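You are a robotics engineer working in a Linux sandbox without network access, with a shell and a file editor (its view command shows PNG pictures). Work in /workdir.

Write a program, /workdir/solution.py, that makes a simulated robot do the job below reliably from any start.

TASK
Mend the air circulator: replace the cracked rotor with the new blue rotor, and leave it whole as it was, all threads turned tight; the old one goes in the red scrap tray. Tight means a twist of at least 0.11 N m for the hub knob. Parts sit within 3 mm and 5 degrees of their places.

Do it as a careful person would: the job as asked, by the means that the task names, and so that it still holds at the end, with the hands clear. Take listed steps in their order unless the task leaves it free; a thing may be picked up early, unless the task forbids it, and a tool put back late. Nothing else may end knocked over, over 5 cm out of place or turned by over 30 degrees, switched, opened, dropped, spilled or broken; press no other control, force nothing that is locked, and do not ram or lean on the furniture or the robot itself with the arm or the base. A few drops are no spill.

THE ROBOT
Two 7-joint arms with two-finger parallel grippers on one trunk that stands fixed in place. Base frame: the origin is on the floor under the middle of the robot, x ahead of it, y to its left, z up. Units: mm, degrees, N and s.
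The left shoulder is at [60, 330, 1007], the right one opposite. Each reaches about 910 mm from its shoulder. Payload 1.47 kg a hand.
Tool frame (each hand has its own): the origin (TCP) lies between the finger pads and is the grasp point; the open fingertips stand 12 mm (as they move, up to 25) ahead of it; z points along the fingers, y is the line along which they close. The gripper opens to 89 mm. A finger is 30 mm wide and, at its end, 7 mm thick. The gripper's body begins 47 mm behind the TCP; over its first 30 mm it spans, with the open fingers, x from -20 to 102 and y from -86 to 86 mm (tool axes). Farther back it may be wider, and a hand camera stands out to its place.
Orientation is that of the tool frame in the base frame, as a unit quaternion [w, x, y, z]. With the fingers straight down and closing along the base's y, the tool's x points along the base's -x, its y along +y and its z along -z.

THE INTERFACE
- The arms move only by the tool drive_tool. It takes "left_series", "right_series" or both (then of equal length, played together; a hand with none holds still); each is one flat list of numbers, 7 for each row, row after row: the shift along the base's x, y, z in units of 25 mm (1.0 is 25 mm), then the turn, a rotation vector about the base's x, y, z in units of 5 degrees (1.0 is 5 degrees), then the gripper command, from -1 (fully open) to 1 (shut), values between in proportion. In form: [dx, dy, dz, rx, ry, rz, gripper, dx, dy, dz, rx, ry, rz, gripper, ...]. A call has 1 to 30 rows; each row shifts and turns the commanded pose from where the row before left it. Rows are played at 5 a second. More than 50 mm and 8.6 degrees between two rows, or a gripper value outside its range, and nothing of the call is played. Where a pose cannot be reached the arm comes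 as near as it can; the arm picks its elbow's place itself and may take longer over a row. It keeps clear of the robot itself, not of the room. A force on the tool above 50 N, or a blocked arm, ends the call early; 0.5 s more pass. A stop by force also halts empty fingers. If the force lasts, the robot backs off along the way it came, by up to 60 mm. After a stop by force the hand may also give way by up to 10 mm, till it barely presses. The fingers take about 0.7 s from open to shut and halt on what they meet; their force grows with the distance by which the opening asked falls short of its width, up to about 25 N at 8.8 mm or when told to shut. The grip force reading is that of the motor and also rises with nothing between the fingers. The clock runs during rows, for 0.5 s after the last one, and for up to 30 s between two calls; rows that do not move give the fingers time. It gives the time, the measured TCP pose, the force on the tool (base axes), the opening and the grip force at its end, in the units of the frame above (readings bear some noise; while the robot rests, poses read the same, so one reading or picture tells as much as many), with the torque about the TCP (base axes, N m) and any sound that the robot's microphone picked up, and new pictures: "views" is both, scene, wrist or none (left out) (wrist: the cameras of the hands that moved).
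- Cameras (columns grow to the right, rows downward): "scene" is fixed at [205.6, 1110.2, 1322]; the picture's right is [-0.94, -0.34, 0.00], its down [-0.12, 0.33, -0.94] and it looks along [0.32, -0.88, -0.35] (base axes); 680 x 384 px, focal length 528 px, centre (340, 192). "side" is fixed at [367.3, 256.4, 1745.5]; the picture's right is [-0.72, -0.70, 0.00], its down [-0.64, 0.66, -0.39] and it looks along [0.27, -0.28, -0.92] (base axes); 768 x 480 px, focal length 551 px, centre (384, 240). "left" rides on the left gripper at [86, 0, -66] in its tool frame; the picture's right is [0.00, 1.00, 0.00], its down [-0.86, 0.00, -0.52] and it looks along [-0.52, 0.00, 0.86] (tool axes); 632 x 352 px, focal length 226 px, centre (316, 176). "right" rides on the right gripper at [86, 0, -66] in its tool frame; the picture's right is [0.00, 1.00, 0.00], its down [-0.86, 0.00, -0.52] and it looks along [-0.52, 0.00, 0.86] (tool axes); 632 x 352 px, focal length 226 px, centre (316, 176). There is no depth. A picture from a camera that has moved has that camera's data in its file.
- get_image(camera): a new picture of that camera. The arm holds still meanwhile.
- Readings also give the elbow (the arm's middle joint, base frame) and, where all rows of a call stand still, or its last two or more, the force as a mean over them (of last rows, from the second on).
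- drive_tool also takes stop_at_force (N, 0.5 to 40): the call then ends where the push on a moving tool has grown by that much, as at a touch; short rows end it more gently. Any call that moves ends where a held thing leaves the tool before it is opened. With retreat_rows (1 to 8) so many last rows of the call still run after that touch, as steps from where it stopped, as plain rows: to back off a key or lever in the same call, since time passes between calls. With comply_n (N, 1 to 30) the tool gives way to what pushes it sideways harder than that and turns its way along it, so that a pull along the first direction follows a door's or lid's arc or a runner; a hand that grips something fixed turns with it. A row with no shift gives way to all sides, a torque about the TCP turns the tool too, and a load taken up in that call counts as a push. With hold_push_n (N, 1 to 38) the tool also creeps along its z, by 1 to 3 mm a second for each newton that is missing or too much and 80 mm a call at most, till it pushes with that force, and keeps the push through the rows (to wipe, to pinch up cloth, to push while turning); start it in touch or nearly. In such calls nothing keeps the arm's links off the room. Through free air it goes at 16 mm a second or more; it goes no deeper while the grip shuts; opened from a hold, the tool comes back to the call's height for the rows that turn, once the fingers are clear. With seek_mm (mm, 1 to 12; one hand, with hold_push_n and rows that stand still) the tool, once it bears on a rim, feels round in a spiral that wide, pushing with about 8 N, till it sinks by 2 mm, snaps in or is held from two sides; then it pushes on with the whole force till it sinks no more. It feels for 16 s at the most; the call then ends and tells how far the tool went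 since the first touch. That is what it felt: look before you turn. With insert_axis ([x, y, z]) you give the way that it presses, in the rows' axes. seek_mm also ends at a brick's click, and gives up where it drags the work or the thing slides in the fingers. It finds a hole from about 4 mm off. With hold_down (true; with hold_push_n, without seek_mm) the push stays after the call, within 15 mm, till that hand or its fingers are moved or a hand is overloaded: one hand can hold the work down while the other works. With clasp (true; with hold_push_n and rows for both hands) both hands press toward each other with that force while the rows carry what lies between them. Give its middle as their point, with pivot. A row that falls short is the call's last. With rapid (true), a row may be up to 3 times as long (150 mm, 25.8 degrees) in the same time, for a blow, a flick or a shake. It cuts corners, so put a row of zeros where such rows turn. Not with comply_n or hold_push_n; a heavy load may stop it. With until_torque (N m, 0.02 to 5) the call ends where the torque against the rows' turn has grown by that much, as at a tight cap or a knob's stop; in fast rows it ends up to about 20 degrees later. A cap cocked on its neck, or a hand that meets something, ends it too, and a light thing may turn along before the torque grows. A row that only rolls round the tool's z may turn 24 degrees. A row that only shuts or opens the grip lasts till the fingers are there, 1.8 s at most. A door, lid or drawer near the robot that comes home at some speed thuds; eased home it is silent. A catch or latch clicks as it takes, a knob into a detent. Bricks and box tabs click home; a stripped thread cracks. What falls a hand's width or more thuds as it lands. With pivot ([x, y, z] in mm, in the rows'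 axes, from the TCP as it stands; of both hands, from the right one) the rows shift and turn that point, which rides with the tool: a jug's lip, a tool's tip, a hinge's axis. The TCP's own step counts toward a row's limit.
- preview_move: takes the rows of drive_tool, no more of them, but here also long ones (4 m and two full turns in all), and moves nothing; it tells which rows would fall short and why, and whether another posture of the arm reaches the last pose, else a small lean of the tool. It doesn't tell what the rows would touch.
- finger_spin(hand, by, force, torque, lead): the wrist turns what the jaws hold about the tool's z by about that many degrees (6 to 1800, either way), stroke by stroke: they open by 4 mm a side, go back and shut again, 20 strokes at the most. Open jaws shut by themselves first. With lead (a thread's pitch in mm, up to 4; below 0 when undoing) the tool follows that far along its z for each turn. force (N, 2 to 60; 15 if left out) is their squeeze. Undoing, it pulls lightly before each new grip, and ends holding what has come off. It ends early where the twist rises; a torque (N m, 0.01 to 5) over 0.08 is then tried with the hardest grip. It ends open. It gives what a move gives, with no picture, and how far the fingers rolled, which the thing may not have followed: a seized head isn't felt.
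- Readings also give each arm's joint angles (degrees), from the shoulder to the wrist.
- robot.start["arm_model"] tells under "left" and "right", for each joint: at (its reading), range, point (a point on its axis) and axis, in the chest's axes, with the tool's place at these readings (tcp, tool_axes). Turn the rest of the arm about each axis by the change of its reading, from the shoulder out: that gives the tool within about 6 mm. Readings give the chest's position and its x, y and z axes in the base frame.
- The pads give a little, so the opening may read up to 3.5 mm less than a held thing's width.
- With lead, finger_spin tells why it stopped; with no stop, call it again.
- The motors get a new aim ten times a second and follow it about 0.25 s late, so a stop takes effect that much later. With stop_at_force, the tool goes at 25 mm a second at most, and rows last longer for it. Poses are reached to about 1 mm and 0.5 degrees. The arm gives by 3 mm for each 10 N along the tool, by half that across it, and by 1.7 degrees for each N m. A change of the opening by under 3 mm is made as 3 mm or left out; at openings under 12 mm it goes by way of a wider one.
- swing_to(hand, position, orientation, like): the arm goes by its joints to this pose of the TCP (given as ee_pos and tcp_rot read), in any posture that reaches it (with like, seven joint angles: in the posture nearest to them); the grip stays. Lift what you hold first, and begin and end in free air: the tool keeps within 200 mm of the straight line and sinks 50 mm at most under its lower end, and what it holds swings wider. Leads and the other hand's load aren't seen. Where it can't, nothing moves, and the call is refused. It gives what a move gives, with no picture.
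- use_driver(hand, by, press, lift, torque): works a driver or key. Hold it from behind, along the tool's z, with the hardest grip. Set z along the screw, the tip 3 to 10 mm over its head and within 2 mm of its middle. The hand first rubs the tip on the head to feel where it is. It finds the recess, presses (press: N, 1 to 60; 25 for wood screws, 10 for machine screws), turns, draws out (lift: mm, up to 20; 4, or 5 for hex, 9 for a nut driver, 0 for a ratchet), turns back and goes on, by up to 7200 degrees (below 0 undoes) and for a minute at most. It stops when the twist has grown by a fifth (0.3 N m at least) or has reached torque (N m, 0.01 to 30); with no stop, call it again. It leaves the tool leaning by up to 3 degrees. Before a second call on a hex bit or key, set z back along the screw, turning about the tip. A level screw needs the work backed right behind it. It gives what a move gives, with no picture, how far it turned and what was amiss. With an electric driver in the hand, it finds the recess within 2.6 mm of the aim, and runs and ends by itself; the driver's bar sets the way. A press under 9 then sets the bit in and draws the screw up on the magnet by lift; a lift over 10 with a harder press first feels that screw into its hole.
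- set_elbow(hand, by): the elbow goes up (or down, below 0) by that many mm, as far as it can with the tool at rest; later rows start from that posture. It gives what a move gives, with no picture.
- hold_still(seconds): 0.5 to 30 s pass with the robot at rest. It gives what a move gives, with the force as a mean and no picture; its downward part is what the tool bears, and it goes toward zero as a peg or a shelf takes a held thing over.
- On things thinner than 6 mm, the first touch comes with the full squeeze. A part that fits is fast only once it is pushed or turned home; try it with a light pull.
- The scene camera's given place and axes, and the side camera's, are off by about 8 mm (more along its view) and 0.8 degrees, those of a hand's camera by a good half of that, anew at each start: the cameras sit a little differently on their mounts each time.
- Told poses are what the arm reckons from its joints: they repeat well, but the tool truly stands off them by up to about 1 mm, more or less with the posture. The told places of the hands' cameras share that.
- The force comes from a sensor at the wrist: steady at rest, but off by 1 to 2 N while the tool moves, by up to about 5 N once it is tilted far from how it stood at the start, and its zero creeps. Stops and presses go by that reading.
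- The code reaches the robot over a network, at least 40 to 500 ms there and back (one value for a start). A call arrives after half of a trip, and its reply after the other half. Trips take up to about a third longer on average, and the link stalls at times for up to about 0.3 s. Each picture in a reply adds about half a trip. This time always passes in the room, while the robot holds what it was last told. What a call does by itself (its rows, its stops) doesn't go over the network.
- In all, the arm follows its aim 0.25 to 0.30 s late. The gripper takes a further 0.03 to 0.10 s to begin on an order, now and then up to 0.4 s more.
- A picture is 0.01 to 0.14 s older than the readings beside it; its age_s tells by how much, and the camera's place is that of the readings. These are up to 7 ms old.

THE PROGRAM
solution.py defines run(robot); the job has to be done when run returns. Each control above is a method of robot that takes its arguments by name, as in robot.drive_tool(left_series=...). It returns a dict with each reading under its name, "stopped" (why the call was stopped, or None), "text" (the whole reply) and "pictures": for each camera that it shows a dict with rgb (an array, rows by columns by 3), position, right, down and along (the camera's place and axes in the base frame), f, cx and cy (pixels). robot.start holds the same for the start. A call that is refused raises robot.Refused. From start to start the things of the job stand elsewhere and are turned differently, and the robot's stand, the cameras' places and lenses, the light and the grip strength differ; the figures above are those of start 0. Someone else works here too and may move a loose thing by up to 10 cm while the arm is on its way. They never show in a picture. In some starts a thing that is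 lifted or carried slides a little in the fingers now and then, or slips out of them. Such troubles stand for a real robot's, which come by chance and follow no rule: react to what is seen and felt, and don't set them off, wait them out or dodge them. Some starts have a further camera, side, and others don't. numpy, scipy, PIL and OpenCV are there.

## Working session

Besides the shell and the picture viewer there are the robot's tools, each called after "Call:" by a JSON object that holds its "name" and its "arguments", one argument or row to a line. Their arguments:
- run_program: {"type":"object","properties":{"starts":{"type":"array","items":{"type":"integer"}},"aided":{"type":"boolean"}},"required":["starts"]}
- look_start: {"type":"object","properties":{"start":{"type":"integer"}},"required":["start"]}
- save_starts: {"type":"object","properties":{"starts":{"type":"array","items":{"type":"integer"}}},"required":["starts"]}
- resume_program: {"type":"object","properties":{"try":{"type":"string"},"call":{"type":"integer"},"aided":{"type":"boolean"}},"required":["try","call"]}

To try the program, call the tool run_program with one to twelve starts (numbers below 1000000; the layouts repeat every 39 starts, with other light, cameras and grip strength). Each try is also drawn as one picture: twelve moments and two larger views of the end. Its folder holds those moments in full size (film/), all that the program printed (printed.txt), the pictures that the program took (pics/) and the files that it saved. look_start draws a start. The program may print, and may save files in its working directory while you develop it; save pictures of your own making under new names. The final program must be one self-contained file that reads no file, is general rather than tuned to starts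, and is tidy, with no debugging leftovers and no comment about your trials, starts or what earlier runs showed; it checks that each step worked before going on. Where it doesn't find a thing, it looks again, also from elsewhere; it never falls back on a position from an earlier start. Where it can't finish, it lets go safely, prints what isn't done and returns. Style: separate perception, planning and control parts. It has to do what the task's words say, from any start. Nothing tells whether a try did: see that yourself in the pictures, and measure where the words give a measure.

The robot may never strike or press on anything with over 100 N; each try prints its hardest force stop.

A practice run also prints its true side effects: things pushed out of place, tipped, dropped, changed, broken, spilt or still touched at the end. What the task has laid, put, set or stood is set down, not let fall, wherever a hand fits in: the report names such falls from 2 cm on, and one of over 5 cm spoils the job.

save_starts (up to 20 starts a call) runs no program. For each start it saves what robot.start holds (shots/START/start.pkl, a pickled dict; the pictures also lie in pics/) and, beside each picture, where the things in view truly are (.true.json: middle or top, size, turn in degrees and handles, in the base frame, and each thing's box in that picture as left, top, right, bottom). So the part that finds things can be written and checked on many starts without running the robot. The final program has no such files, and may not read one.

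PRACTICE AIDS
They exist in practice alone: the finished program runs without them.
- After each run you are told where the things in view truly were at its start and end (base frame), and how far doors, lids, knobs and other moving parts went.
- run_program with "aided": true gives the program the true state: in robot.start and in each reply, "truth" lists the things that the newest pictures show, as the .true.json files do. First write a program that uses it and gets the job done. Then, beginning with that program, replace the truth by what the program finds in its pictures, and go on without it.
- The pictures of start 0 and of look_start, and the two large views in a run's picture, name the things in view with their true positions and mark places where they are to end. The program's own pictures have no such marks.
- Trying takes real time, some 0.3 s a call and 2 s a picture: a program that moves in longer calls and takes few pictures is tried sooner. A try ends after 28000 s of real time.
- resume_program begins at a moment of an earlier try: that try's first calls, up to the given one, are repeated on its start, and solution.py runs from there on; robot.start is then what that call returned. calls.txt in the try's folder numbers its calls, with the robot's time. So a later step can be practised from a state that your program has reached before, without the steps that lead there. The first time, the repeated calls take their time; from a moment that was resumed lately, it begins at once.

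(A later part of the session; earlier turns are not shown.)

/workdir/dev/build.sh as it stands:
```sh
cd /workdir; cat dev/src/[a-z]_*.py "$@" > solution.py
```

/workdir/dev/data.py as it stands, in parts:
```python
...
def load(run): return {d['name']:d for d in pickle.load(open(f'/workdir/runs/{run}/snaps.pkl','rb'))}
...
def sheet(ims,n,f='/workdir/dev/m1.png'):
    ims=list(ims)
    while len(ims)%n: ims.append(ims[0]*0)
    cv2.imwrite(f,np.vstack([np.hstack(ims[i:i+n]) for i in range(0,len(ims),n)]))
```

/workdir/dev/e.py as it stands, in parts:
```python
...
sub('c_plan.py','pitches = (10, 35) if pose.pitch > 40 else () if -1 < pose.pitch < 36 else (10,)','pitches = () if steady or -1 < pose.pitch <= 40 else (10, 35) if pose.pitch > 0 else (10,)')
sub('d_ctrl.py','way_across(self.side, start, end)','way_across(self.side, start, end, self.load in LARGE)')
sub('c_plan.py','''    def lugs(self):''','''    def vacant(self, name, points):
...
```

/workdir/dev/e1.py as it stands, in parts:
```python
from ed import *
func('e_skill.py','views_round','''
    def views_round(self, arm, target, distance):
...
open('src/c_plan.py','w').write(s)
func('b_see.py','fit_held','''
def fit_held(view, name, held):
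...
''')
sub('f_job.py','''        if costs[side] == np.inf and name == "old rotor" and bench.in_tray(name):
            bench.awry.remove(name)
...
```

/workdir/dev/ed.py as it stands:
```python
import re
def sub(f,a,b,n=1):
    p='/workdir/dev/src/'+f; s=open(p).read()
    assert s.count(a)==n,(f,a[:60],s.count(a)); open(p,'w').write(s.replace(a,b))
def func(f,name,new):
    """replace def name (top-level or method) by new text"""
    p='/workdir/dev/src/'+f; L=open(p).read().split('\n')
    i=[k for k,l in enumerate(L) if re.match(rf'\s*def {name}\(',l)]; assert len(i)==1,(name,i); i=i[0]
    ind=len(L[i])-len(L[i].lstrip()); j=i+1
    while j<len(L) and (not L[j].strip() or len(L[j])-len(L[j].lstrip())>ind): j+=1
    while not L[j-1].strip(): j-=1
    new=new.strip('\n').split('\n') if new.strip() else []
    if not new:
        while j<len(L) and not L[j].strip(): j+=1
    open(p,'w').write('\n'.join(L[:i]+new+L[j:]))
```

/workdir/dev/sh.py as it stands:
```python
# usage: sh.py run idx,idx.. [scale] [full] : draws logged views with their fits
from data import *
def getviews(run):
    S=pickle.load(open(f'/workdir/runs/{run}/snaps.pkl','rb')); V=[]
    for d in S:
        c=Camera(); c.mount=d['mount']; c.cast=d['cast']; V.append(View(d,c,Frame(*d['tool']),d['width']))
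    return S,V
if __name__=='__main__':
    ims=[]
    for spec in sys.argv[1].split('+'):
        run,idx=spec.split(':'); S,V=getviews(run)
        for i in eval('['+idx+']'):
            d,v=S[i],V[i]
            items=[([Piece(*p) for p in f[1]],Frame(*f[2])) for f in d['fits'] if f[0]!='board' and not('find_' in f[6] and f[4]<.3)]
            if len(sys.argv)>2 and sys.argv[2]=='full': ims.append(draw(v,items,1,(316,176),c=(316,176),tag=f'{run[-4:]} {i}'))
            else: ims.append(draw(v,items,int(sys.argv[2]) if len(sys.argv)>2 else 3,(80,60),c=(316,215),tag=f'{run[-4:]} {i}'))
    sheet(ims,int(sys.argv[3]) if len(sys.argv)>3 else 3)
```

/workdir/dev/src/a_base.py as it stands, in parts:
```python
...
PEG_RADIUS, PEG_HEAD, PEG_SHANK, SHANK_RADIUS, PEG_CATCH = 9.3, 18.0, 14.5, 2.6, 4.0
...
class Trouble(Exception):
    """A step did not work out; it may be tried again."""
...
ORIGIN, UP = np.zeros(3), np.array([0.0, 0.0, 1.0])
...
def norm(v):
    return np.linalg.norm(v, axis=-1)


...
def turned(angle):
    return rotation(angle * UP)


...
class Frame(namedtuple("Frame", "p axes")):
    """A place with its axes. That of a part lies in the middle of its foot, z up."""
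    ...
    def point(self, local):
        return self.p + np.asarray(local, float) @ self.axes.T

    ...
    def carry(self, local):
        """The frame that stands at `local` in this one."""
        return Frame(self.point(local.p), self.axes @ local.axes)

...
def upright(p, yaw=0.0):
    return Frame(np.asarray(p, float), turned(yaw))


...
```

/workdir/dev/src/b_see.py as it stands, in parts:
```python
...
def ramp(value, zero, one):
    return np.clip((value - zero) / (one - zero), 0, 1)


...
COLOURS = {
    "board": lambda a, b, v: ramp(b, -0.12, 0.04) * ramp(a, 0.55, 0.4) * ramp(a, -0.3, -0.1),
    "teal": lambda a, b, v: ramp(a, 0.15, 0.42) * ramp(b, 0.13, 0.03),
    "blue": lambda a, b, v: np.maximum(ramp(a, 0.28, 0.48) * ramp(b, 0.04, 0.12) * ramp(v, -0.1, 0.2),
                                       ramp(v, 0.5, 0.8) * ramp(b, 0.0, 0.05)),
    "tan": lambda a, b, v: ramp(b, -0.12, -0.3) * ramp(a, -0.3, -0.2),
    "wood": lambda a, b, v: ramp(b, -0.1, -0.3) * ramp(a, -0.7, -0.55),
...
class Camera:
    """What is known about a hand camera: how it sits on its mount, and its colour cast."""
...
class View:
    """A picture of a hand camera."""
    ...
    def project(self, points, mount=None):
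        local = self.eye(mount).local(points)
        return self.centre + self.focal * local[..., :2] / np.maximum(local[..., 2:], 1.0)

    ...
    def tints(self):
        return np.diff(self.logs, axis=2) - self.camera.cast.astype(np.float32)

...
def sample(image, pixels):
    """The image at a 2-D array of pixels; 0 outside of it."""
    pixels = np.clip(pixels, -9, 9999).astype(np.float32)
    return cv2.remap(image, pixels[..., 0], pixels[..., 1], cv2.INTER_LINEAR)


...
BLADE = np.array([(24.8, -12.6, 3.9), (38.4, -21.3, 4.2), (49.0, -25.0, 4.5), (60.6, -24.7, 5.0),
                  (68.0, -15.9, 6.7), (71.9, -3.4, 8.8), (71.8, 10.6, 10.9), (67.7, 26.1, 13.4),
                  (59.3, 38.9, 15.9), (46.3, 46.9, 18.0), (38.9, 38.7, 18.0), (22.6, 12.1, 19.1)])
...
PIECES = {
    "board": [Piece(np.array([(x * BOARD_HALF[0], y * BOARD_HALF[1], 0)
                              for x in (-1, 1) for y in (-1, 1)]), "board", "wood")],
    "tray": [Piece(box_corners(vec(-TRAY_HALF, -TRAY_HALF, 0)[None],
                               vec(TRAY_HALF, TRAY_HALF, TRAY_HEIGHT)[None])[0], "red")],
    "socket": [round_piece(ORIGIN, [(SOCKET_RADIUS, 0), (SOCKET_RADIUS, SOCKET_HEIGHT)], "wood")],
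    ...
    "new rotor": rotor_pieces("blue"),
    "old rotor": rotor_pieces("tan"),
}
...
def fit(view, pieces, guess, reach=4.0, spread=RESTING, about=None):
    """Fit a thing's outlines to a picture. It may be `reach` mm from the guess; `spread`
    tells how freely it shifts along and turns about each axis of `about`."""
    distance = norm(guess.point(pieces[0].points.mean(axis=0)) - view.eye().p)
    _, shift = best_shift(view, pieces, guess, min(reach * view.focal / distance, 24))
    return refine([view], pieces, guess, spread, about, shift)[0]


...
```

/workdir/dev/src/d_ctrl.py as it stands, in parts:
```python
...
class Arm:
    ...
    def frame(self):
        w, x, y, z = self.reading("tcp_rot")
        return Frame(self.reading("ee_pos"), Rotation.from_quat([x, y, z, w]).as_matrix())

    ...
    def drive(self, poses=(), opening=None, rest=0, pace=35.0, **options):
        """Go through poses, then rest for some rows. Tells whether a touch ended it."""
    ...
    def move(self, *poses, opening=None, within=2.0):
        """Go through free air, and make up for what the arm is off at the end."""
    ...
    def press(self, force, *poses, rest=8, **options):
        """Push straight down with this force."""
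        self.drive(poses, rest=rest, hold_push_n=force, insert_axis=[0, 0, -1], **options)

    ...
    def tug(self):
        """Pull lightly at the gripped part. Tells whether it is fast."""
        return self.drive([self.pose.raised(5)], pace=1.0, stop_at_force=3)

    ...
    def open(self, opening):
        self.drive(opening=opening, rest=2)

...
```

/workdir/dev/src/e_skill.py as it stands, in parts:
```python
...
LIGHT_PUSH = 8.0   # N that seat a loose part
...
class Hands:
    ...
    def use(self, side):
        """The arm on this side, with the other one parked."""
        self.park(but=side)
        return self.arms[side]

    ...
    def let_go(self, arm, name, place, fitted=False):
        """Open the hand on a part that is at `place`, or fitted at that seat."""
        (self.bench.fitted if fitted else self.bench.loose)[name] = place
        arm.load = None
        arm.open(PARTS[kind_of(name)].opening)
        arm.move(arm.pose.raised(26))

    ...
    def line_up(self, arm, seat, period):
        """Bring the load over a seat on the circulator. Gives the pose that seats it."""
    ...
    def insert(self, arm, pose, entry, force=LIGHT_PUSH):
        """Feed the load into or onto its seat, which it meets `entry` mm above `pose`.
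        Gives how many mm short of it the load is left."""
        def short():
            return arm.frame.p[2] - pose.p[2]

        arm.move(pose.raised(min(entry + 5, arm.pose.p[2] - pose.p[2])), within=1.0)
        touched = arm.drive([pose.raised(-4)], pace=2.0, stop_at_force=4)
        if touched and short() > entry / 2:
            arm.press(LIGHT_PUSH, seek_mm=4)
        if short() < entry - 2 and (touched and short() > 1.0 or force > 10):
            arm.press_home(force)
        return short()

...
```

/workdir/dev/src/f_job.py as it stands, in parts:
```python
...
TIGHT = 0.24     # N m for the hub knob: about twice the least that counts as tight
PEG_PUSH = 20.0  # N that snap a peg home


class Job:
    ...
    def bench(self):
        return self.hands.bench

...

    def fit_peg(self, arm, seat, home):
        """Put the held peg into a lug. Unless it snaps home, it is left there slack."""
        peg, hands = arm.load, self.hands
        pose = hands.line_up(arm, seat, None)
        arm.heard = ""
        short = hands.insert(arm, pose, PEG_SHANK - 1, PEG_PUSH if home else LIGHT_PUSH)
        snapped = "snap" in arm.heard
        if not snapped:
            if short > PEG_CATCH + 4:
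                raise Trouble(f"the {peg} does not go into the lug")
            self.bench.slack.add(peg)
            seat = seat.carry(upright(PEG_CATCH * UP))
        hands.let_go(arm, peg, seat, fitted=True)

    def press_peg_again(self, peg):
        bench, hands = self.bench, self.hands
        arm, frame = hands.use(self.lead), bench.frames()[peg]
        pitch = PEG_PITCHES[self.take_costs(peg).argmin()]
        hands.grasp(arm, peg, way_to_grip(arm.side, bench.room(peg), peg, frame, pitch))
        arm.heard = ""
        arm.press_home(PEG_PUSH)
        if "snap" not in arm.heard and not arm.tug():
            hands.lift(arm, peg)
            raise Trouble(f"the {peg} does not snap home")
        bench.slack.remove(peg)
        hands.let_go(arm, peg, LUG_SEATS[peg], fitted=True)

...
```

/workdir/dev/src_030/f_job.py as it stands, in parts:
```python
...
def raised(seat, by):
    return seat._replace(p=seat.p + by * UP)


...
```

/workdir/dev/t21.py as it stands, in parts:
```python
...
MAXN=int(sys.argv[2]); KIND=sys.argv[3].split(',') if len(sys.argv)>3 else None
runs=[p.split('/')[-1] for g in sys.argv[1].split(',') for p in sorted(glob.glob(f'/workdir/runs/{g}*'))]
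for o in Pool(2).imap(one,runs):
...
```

View /workdir/dev/m1.png

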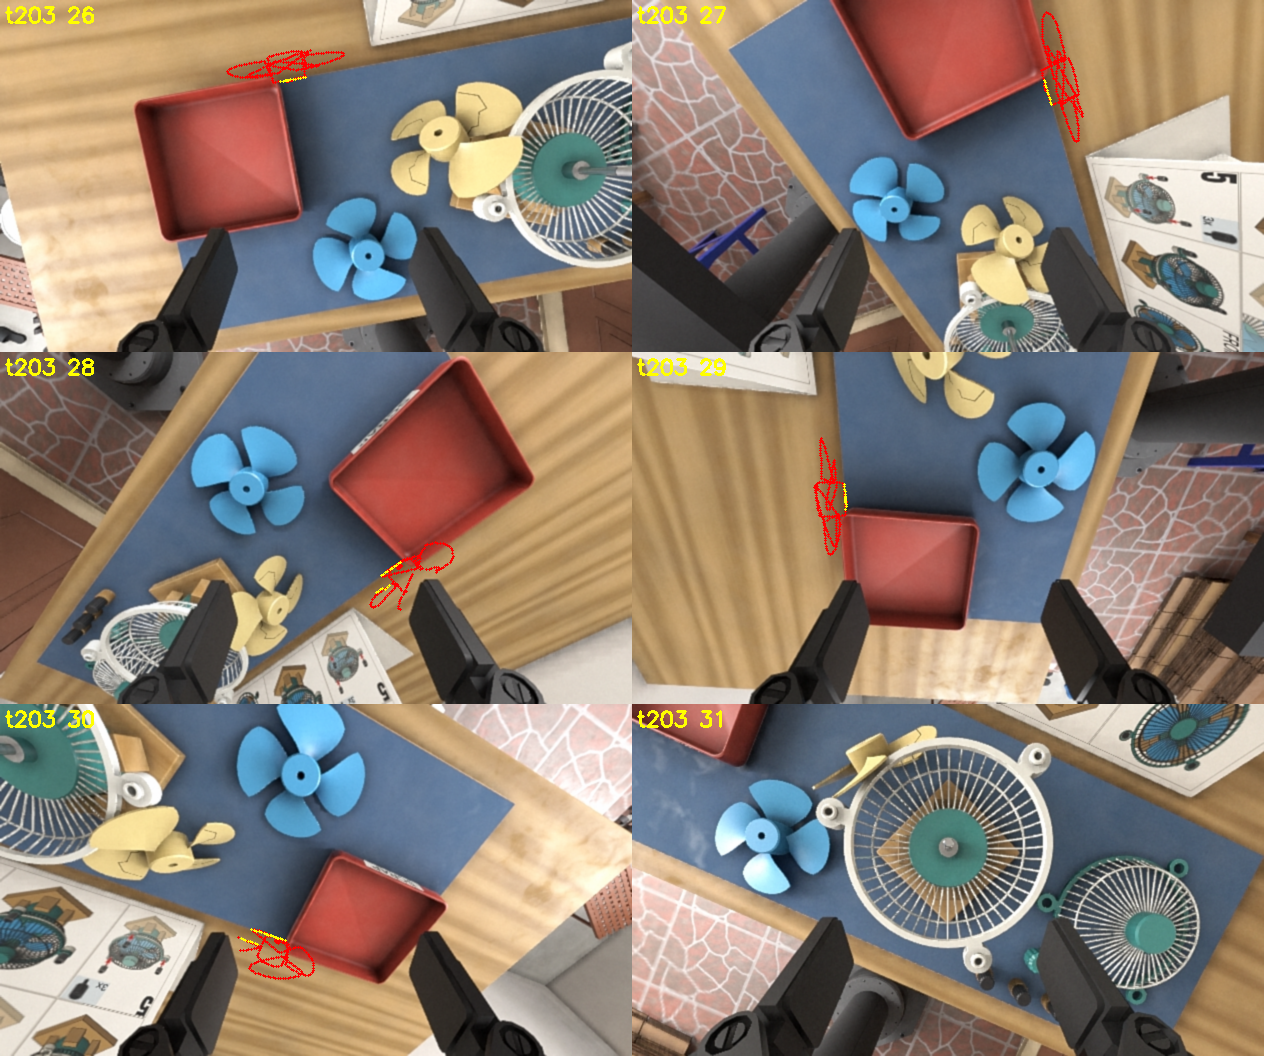

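```bash
cd /workdir/dev; export OMP_NUM_THREADS=1 OPENBLAS_NUM_THREADS=1; cat > t30.py <<'EOF'
from sh import *
import matplotlib; matplotlib.use('Agg'); import matplotlib.pyplot as plt
runs=[p.split('/')[-1] for g in ('031','033') for p in sorted(glob.glob(f'/workdir/runs/{g}*'))]
fig,ax=plt.subplots(4,6,figsize=(18,11)); ax=ax.ravel()
for k,run in enumerate(runs):
    S=pickle.load(open(f'/workdir/runs/{run}/snaps.pkl','rb'))
    bd=[Frame(*f[2]) for d in S for f in d['fits'] if f[0]=='board'][-1]
    R=[];W=[]
    for d in S[::1]:
        fs=[f for f in d['fits'] if f[0]=='old rotor' and f[4]>.45]
        if not fs and len(W)>8: continue
        c=Camera(); c.mount=d['mount']; c.cast=d['cast']; v=View(d,c,Frame(*d['tool']),d['width'])
        if not d['cast'].any(): continue
        t=v.tints().astype(np.float32)
        def at(P):
            px=v.project(P)[None]; ok=sample(v.clear,px)[0]>.99; return sample(t,px)[0][ok]
        if fs:
            body=np.vstack([(BLADE.mean(0)+s*(BLADE-BLADE.mean(0)))@turned(90*j).T for j in range(4) for s in (.2,.5,.7)])
            R.append(at(Frame(*fs[-1][2]).point(body)))
        g=np.array([(x,y,0) for x in (-178,178,185) for y in range(-420,421,20)]+[(x,y,0) for y in (-450,450,-500,500) for x in range(-150,151,20)])
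        W.append(at(bd.point(g)))
    W=np.vstack(W); ax[k].plot(W[:,0],W[:,1],'k.',ms=2)
    if R: R=np.vstack(R); ax[k].plot(R[:,0],R[:,1],'r.',ms=2)
    ax[k].set_xlim(-.6,.1); ax[k].set_ylim(-.9,.1); ax[k].grid(); ax[k].set_title(run)
plt.tight_layout(); plt.savefig('m1.png',dpi=75)
EOF
python t30.py 2>&1 | tail -3
```

```text
    import matplotlib; matplotlib.use('Agg'); import matplotlib.pyplot as plt
    ^^^^^^^^^^^^^^^^^
ModuleNotFoundError: No module named 'matplotlib'
```

View /workdir/dev/m1.png

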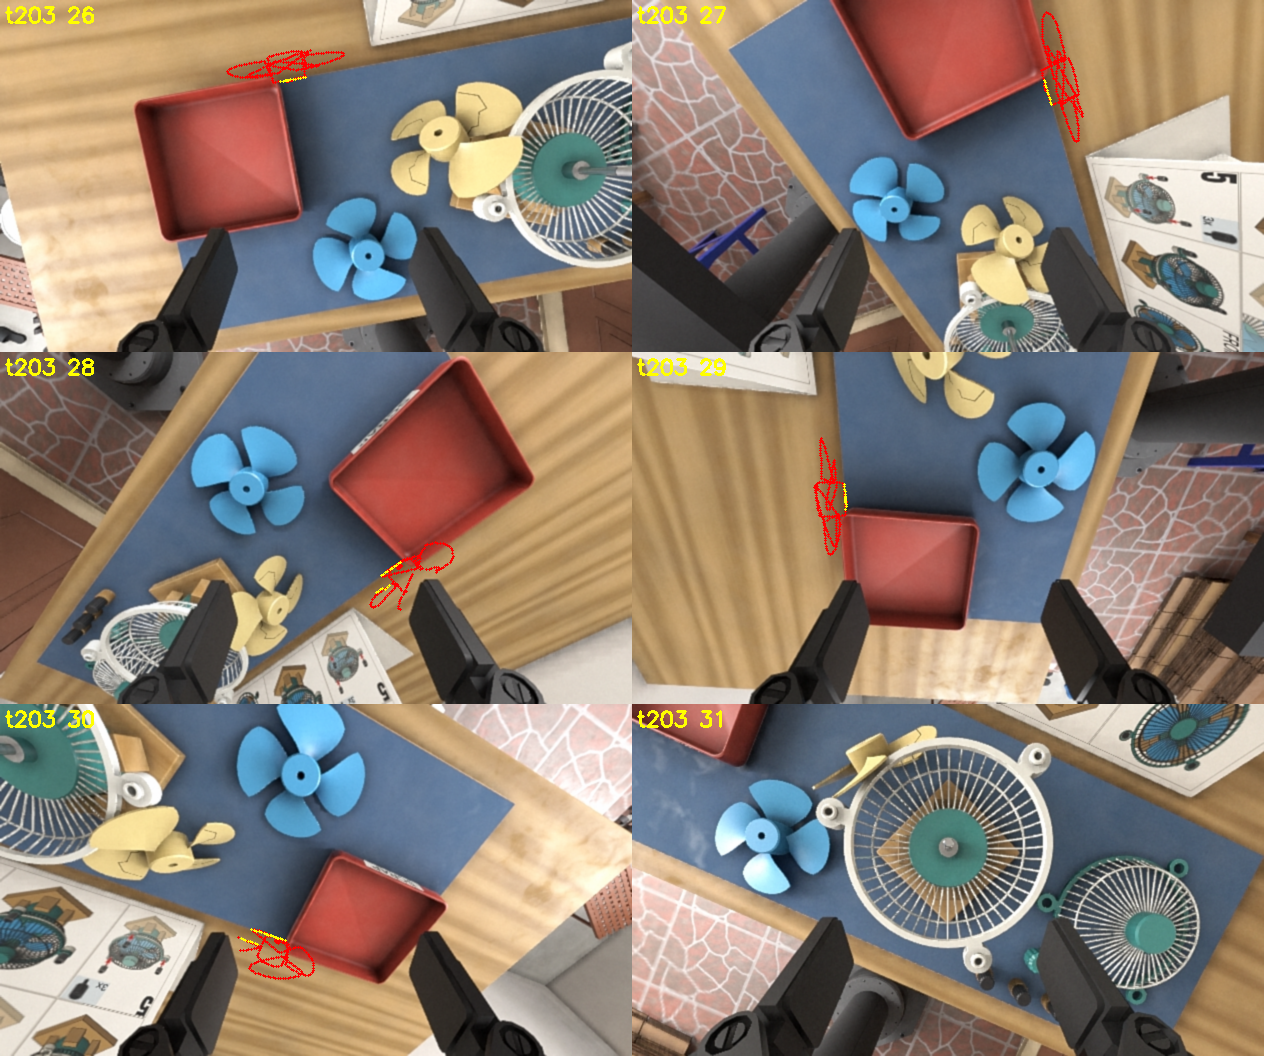

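```bash
cd /workdir/dev; export OMP_NUM_THREADS=1 OPENBLAS_NUM_THREADS=1; python - <<'EOF'
s=open('t30.py').read()
s=s.replace("import matplotlib; matplotlib.use('Agg'); import matplotlib.pyplot as plt\n","").replace("fig,ax=plt.subplots(4,6,figsize=(18,11)); ax=ax.ravel()","ims=[]")
s=s[:s.index("    W=np.vstack(W)")]+'''    im=np.full((200,210,3),255,np.uint8); P=lambda a,b:(int((a+.6)*300),int((.1-b)*200))
    for a in np.arange(-.6,.1,.1): cv2.line(im,P(a,.1),P(a,-.9),(200,200,200) if abs(a+.2)>.01 else (255,150,0))
    for b in np.arange(-.8,.1,.2): cv2.line(im,P(-.6,b),P(.1,b),(200,200,200))
    for pts,col in((W,(0,0,0)),(R,(0,0,255))):
        for a,b in (np.vstack(pts) if pts else []): cv2.circle(im,P(a,b),0,col,-1)
    cv2.putText(im,run[-3:],(2,14),0,.5,(0,128,0)); cv2.rectangle(im,(0,0),(209,199),(0,0,0)); ims.append(im)
sheet(ims,6)
'''
open('t30.py','w').write(s)
EOF
python t30.py 2>&1 | tail -3
```

```text
(no output)
```

View /workdir/dev/m1.png

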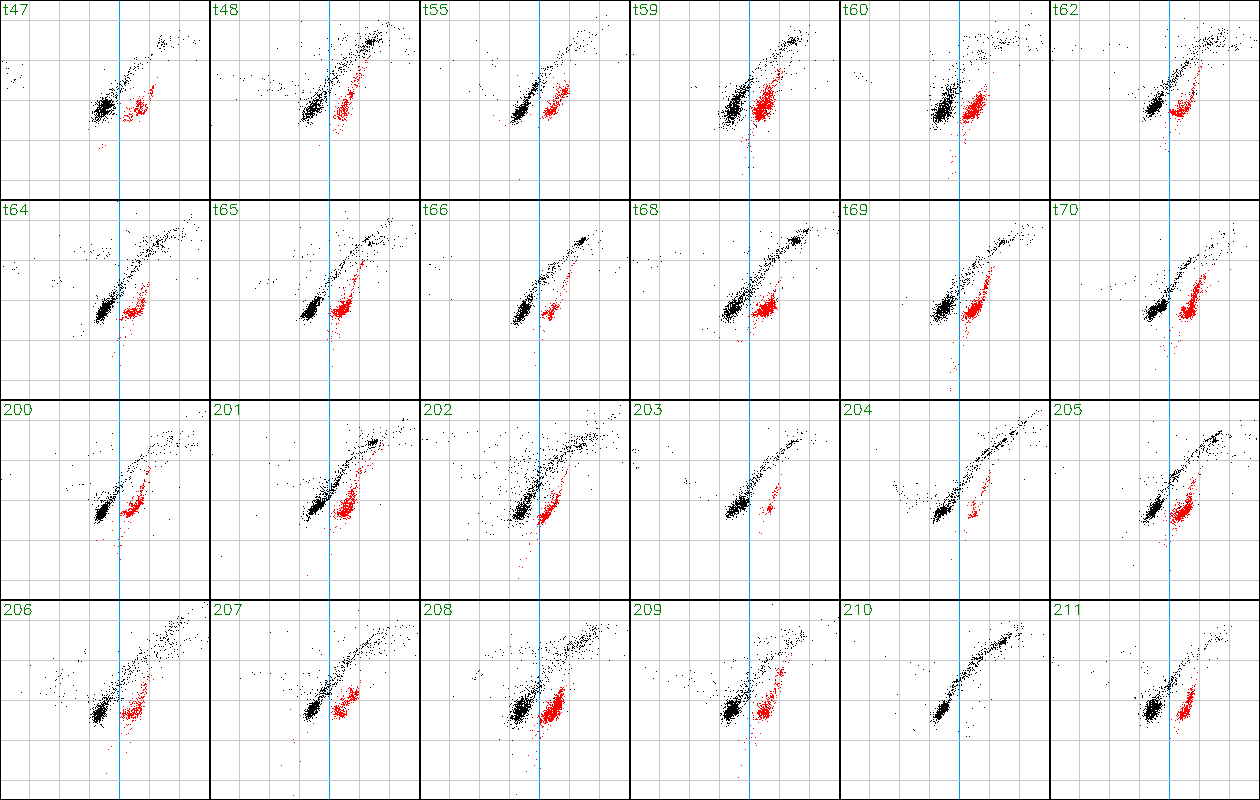

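```bash
cd /workdir/dev; export OMP_NUM_THREADS=1 OPENBLAS_NUM_THREADS=1; cat > t31.py <<'EOF'
from sh import *
import data
runs=[p.split('/')[-1] for g in ('031','033') for p in sorted(glob.glob(f'/workdir/runs/{g}*'))]
old=COLOURS['tan']; new=lambda a,b,v: ramp(b,-0.12,-0.3)*ramp(a-0.45*b,-0.04,0.005)
out=[]
for run in runs:
    S=pickle.load(open(f'/workdir/runs/{run}/snaps.pkl','rb'))
    for d in S:
        for f in [f for f in d['fits'] if f[0]=='old rotor' and f[4]>.25][-1:]:
            r=[]
            for col in (old,new):
                COLOURS['tan']=col
                c=Camera(); c.mount=d['mount']; c.cast=d['cast']; v=View(d,c,Frame(*d['tool']),d['width'])
                g=fit(v,PIECES['old rotor'],Frame(*f[2]),3); r+=[g.share]; r+=[g.frame.p]
            out.append((r[0],r[2],norm(r[1]-r[3])))
            if r[2]<r[0]-.04 or norm(r[1]-r[3])>.6: print(run,d['name'],np.round(out[-1],2))
print(len(out),np.mean(out,0),np.min(out,0))
EOF
python t31.py
```

```text
95 [0.62 0.63 0.02] [0.44 0.49 0.  ]
```

```bash
cd /workdir/dev; export OMP_NUM_THREADS=1 OPENBLAS_NUM_THREADS=1; python - <<'EOF'
from ed import *
sub('b_see.py','ramp(b, -0.12, -0.3) * ramp(a, -0.3, -0.2),','ramp(b, -0.12, -0.3) * ramp(a - 0.45 * b, -0.04, 0.005),')
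EOF
timeout 550 python t21.py 033 2 "old rotor"
```

```text
tart200 27 old rotor n5 7s true [(1, 847.0, 0)]:  OK 0.58/709 t0; OK 0.11/132 t175; x 0.10/60 t57;
tart201 26 old rotor n5 11s true [(102, 770.0, 17)]:  OK 0.74/697 t17; x 0.20/192 t162; x 0.07/70 t73;
tart202 36 old rotor n5 6s true [(1, 847.0, 0)]:  OK 0.58/666 t0; OK 0.14/166 t172; x 0.10/75 t96;
tart203 26 old rotor n5 12s true [(141, 801.0, 55)]:  OK 0.71/531 t55; x 0.19/173 t125; x 0.23/75 t89;
tart203 31 old rotor n5 5s true [(123, 801.0, 55)]:  OK 0.37/291 t53; OK 0.36/281 t53; OK 0.31/248 t53;
tart204 26 old rotor n5 9s true [(14, 761.0, 168)]:  OK 0.72/650 t168; x 0.43/388 t12; x 0.08/47 t65;
tart204 31 old rotor n5 9s true [(4, 761.0, 168)]:  OK 0.72/642 t168; x 0.42/377 t12; x 0.08/51 t73;
tart205 27 old rotor n5 8s true [(1, 847.0, 0)]:  OK 0.59/709 t0; OK 0.10/118 t178; x 0.09/55 t62;
tart209 32 old rotor n5 11s true [(2, 847.0, 0)]:  OK 0.62/728 t0; OK 0.61/725 t0; x 0.16/181 t179;
```

```bash
cd /workdir/dev; export OMP_NUM_THREADS=1 OPENBLAS_NUM_THREADS=1; python - <<'EOF'
from ed import *
func('d_ctrl.py','press_home','''
    def press_home(self, forces):
        """Press ever harder, yielding sideways, till something snaps; then ease off again."""
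        for force in forces:
            if "snap" not in self.heard:
                self.press(force, comply_n=2)
        self.press(2, rest=4, comply_n=2)
''')
func('e_skill.py','insert','''
    def insert(self, arm, pose, entry):
        """Feed the load into or onto its seat, which it meets `entry` mm above `pose`.
        Gives how many mm short of it the load is left."""
        def short():
            return arm.frame.p[2] - pose.p[2]

        arm.move(pose.raised(min(entry + 5, arm.pose.p[2] - pose.p[2])), within=1.0)
        if arm.drive([pose.raised(-4)], pace=2.0, stop_at_force=4) and short() > 1:
            if short() < entry - 2:
                arm.press(LIGHT_PUSH, comply_n=2)
            if short() > entry / 2:
                arm.press(LIGHT_PUSH, seek_mm=4)
                if 1 < short() < entry - 2:
                    arm.press(LIGHT_PUSH, comply_n=2)
        return short()
''')
sub('f_job.py','''PEG_PUSH = 20.0  # N that snap a peg home
''','''PEG_PUSHES = (20.0, 23.0, 26.0)   # N that snap a peg home; more would tip the circulator
''')
func('f_job.py','fit_peg','''
    def fit_peg(self, arm, seat, home):
        """Put the held peg into a lug. Unless it snaps home, it is left there slack."""
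        peg, hands = arm.load, self.hands
        pose = hands.line_up(arm, seat, None)
        arm.heard = ""
        if hands.insert(arm, pose, PEG_SHANK - 1) > PEG_SHANK - 3:
            raise Trouble(f"the {peg} does not go into the lug")
        if home:
            arm.press_home(PEG_PUSHES[:2])
        if "snap" not in arm.heard:
            if arm.frame.p[2] > pose.p[2] + PEG_CATCH + 4:
                raise Trouble(f"the {peg} does not go down the lug")
            self.bench.slack.add(peg)
            seat = seat.carry(upright(PEG_CATCH * UP))
        hands.let_go(arm, peg, seat, fitted=True)
''')
sub('f_job.py','''        arm.press_home(PEG_PUSH)
        if "snap" not in arm.heard and not arm.tug():
''','''        arm.press_home(PEG_PUSHES)
        if "snap" not in arm.heard:
''')
EOF
grep -n "press_home\|LIGHT_PUSH\|tug" src/*.py; grep -h -A3 "drive<insert<start_knob\|drive<insert<fit_guard\|drive<insert<put_on\|drive<insert<stand_in" ../runs/033_start20[0-5]/log.txt | grep -E "insert" | cut -c1-200 | head -60
```

```text
src/d_ctrl.py:130:    def press_home(self, forces):
src/d_ctrl.py:137:    def tug(self):
src/e_skill.py:10:LIGHT_PUSH = 8.0   # N that seat a loose part
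src/e_skill.py:432:                arm.press(LIGHT_PUSH, comply_n=2)
src/e_skill.py:434:                arm.press(LIGHT_PUSH, seek_mm=4)
src/e_skill.py:436:                    arm.press(LIGHT_PUSH, comply_n=2)
src/f_job.py:286:        if not arm.tug():
src/f_job.py:368:            arm.press_home(PEG_PUSHES[:2])
src/f_job.py:382:        arm.press_home(PEG_PUSHES)
 103.0 r drive<insert<stand_in_socket<take_out_pegs {'stop_at_force': 4} [550.9, -274.0, 786.9] [270.0, -30.0] F [2.0, -1.0, 1.0] w 18.9 ['stopped in row 12 (right hand): TOUCH']
 105.3 r drive<press<press_home<insert {'hold_push_n': 8.0, 'comply_n': 2} [550.9, -274.0, 786.6] [270.0, -30.0] F [-1.0, -2.0, 8.0] w 18.9 
 140.5 r drive<insert<stand_in_socket<take_out_pegs {'stop_at_force': 4} [552.8, -317.9, 787.8] [120.0, 10.0] F [0.0, -0.0, 1.0] w 18.9 ['stopped in row 12 (right hand): TOUCH']
 169.4 r drive<insert<stand_in_socket<take_out_pegs {'stop_at_force': 4} [550.7, -365.8, 787.6] [0.0, -0.0] F [1.0, 0.0, 0.0] w 18.9 ['stopped in row 11 (right hand): TOUCH']
 647.2 r drive<insert<put_on_shaft<fit_rotor {'stop_at_force': 4} [648.6, -181.1, 878.7] [35.0, 8.0] F [0.0, 0.0, -0.0] w 42.0 ['stopped in row 25 (right hand): TOUCH']
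 673.6 r drive<insert<start_knob<screw_knob {'stop_at_force': 4} [648.6, -180.1, 899.3] [15.0, -0.0] F [-0.0, 1.0, -0.0] w 26.7 ['stopped in row 6 (right hand): TOUCH']
 864.1 r drive<insert<fit_guard<st {'stop_at_force': 4} [648.5, -181.1, 920.1] [38.0, 8.0] F [-0.0, 0.0, -0.0] w 45.6 ['stopped in row 7 (right hand): TOUCH']
  92.2 r drive<insert<stand_in_socket<take_out_pegs {'stop_at_force': 4} [363.0, -220.9, 795.9] [270.0, -42.0] F [3.0, 1.0, 1.0] w 18.7 ['stopped in row 5 (right hand): TOUCH']
 103.3 r drive<press<insert<stand_in_socket {'hold_push_n': 8.0, 'seek_mm': 4} [361.2, -222.5, 783.6] [270.0, -43.0] F [3.0, 1.0, 3.0] w 18.7 ['the right tool went since the first touch: [-1.6, -0.8, 
 139.5 r drive<insert<stand_in_socket<take_out_pegs {'stop_at_force': 4} [365.1, -263.8, 786.7] [-60.0, -17.0] F [1.0, -0.0, 2.0] w 18.7 ['stopped in row 12 (right hand): TOUCH']
 141.8 r drive<press<press_home<insert {'hold_push_n': 8.0, 'comply_n': 2} [365.2, -264.0, 786.3] [-60.0, -17.0] F [0.0, 1.0, 8.0] w 18.7 
 173.8 r drive<insert<stand_in_socket<take_out_pegs {'stop_at_force': 4} [365.5, -309.8, 786.8] [-0.0, -10.0] F [0.0, -1.0, 1.0] w 18.7 ['stopped in row 12 (right hand): TOUCH']
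 677.5 r drive<insert<put_on_shaft<fit_rotor {'stop_at_force': 4} [483.8, -157.6, 876.2] [3.0, 0.0] F [0.0, -1.0, 0.0] w 40.3 ['stopped in row 25 (right hand): TOUCH']
 705.3 r drive<insert<start_knob<screw_knob {'stop_at_force': 4} [483.8, -157.6, 898.9] [16.0, 0.0] F [-0.0, -0.0, 1.0] w 27.6 ['stopped in row 6 (right hand): TOUCH']
 984.0 r drive<insert<fit_guard<st {'stop_at_force': 4} [484.5, -157.7, 917.2] [-13.0, 0.0] F [-0.0, -0.0, -1.0] w 45.5 ['stopped in row 7 (right hand): TOUCH']
  84.7 r drive<insert<stand_in_socket<take_out_pegs {'stop_at_force': 4} [251.3, -294.3, 798.4] [-60.0, -42.0] F [-0.0, -0.0, -0.0] w 18.7 ['stopped in row 5 (right hand): TOUCH']
  89.1 r drive<press<insert<stand_in_socket {'hold_push_n': 8.0, 'seek_mm': 4} [251.4, -296.9, 784.9] [-60.0, -43.0] F [-1.0, 0.0, 1.0] w 18.7 ['the right tool went since the first touch: [-0.1, -2.5,
 119.4 r drive<insert<stand_in_socket<take_out_pegs {'stop_at_force': 4} [239.4, -173.0, 799.1] [120.0, -42.0] F [1.0, -0.0, 1.0] w 18.7 ['stopped in row 5 (right hand): TOUCH']
 123.2 r drive<press<insert<stand_in_socket {'hold_push_n': 8.0, 'seek_mm': 4} [239.7, -174.2, 785.6] [120.0, -42.0] F [1.0, -0.0, 2.0] w 18.7 ['the right tool went since the first touch: [0.2, -1.3, 
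 643.2 r drive<insert<put_on_shaft<fit_rotor {'stop_at_force': 4} [361.1, -192.0, 876.9] [16.0, 0.0] F [-0.0, -1.0, 1.0] w 42.0 ['stopped in row 25 (right hand): TOUCH']
 667.2 r drive<insert<start_knob<screw_knob {'stop_at_force': 4} [361.9, -191.2, 900.8] [30.0, -1.0] F [-2.0, -3.0, 0.0] w 26.8 ['stopped in row 6 (right hand): TOUCH']
 874.8 r drive<insert<fit_guard<st {'stop_at_force': 4} [361.3, -191.9, 917.8] [16.0, -1.0] F [0.0, -0.0, 1.0] w 45.5 ['stopped in row 7 (right hand): TOUCH']
  91.2 r drive<insert<stand_in_socket<take_out_pegs {'stop_at_force': 4} [566.3, -164.9, 788.2] [105.0, 20.0] F [0.0, 0.0, 1.0] w 18.9 ['stopped in row 12 (right hand): TOUCH']
 122.0 r drive<insert<stand_in_socket<take_out_pegs {'stop_at_force': 4} [566.7, -265.7, 787.2] [105.0, 20.0] F [0.0, 0.0, 1.0] w 18.9 ['stopped in row 12 (right hand): TOUCH']
 150.4 r drive<insert<stand_in_socket<take_out_pegs {'stop_at_force': 4} [564.5, -209.0, 786.5] [15.0, 0.0] F [1.0, -0.0, 0.0] w 18.9 ['stopped in row 12 (right hand): TOUCH']
  89.8 r drive<insert<stand_in_socket<take_out_pegs {'stop_at_force': 4} [492.5, -251.8, 797.8] [255.0, -42.0] F [-0.0, 0.0, -0.0] w 18.9 ['stopped in row 5 (right hand): TOUCH']
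  93.0 r drive<press<insert<stand_in_socket {'hold_push_n': 8.0, 'seek_mm': 4} [492.8, -252.7, 784.6] [255.0, -42.0] F [0.0, -0.0, 1.0] w 18.9 ['the right tool went since the first touch: [-0.4, 0.2, 
 126.6 r drive<insert<stand_in_socket<take_out_pegs {'stop_at_force': 4} [496.7, -295.0, 787.5] [-75.0, -17.0] F [-1.0, -1.0, 1.0] w 18.9 ['stopped in row 12 (right hand): TOUCH']
 155.9 r drive<insert<stand_in_socket<take_out_pegs {'stop_at_force': 4} [494.5, -341.7, 786.3] [-0.0, -0.0] F [-0.0, 0.0, 0.0] w 18.9 ['stopped in row 12 (right hand): TOUCH']
  85.0 r drive<insert<stand_in_socket<take_out_pegs {'stop_at_force': 4} [506.6, -294.6, 797.2] [255.0, -36.0] F [-0.0, -1.0, 0.0] w 18.7 ['stopped in row 6 (right hand): TOUCH']
  88.1 r drive<press<insert<stand_in_socket {'hold_push_n': 8.0, 'seek_mm': 4} [505.8, -294.7, 786.0] [256.0, -36.0] F [0.0, 0.0, 2.0] w 18.7 ['the right tool went since the first touch: [-1.2, -0.2, 
 121.6 r drive<insert<stand_in_socket<take_out_pegs {'stop_at_force': 4} [506.4, -227.8, 788.6] [120.0, -17.0] F [0.0, 0.0, 0.0] w 19.3 ['stopped in row 12 (right hand): TOUCH']
 152.3 r drive<insert<stand_in_socket<take_out_pegs {'stop_at_force': 4} [510.7, -337.4, 787.8] [90.0, 15.0] F [0.0, 0.0, 0.0] w 18.7 ['stopped in row 12 (right hand): TOUCH']
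 548.1 r drive<insert<put_on_shaft<fit_rotor {'stop_at_force': 4} [642.1, -261.8, 921.4] [21.0, 11.0] F [-0.0, -0.0, -0.0] w 40.3 ['stopped in row 7 (right hand): TOUCH']
 557.7 r drive<press<insert<put_on_shaft {'hold_push_n': 8.0, 'seek_mm': 4} [640.6, -262.7, 882.1] [21.0, 12.0] F [0.0, 0.0, 0.0] w 40.3 ['the right tool went since the first touch: [-1.4, -0.8, 0.0]'
 582.0 r drive<insert<start_knob<screw_knob {'stop_at_force': 4} [646.4, -260.8, 900.4] [-0.0, -0.0] F [0.0, 0.0, 0.0] w 27.2 ['stopped in row 6 (right hand): TOUCH']
 846.5 r drive<insert<fit_guard<st {'stop_at_force': 4} [644.7, -259.5, 920.4] [-55.0, 8.0] F [-0.0, 0.0, -0.0] w 45.5 ['stopped in row 7 (right hand): TOUCH']
```

```bash
cd /workdir/dev; python - <<'EOF'
from ed import *
sub('f_job.py','''        if hands.insert(arm, pose, PEG_SHANK - 1) > PEG_SHANK - 3:
            raise Trouble(f"the {peg} does not go into the lug")
        if home:
''','''        if hands.insert(arm, pose, PEG_SHANK - 1) < PEG_SHANK - 3 and home:
''')
sub('f_job.py','does not go down the lug','does not go into the lug')
EOF
sed -i 's/if .seek_mm. in l:/XX/' /dev/null; cd ..; sh dev/build.sh dev/dbg.py; python -c "import ast;ast.parse(open('solution.py').read())"; grep -c INJECT solution.py
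```

```text
0
sed: couldn't edit /dev/null: not a regular file
```

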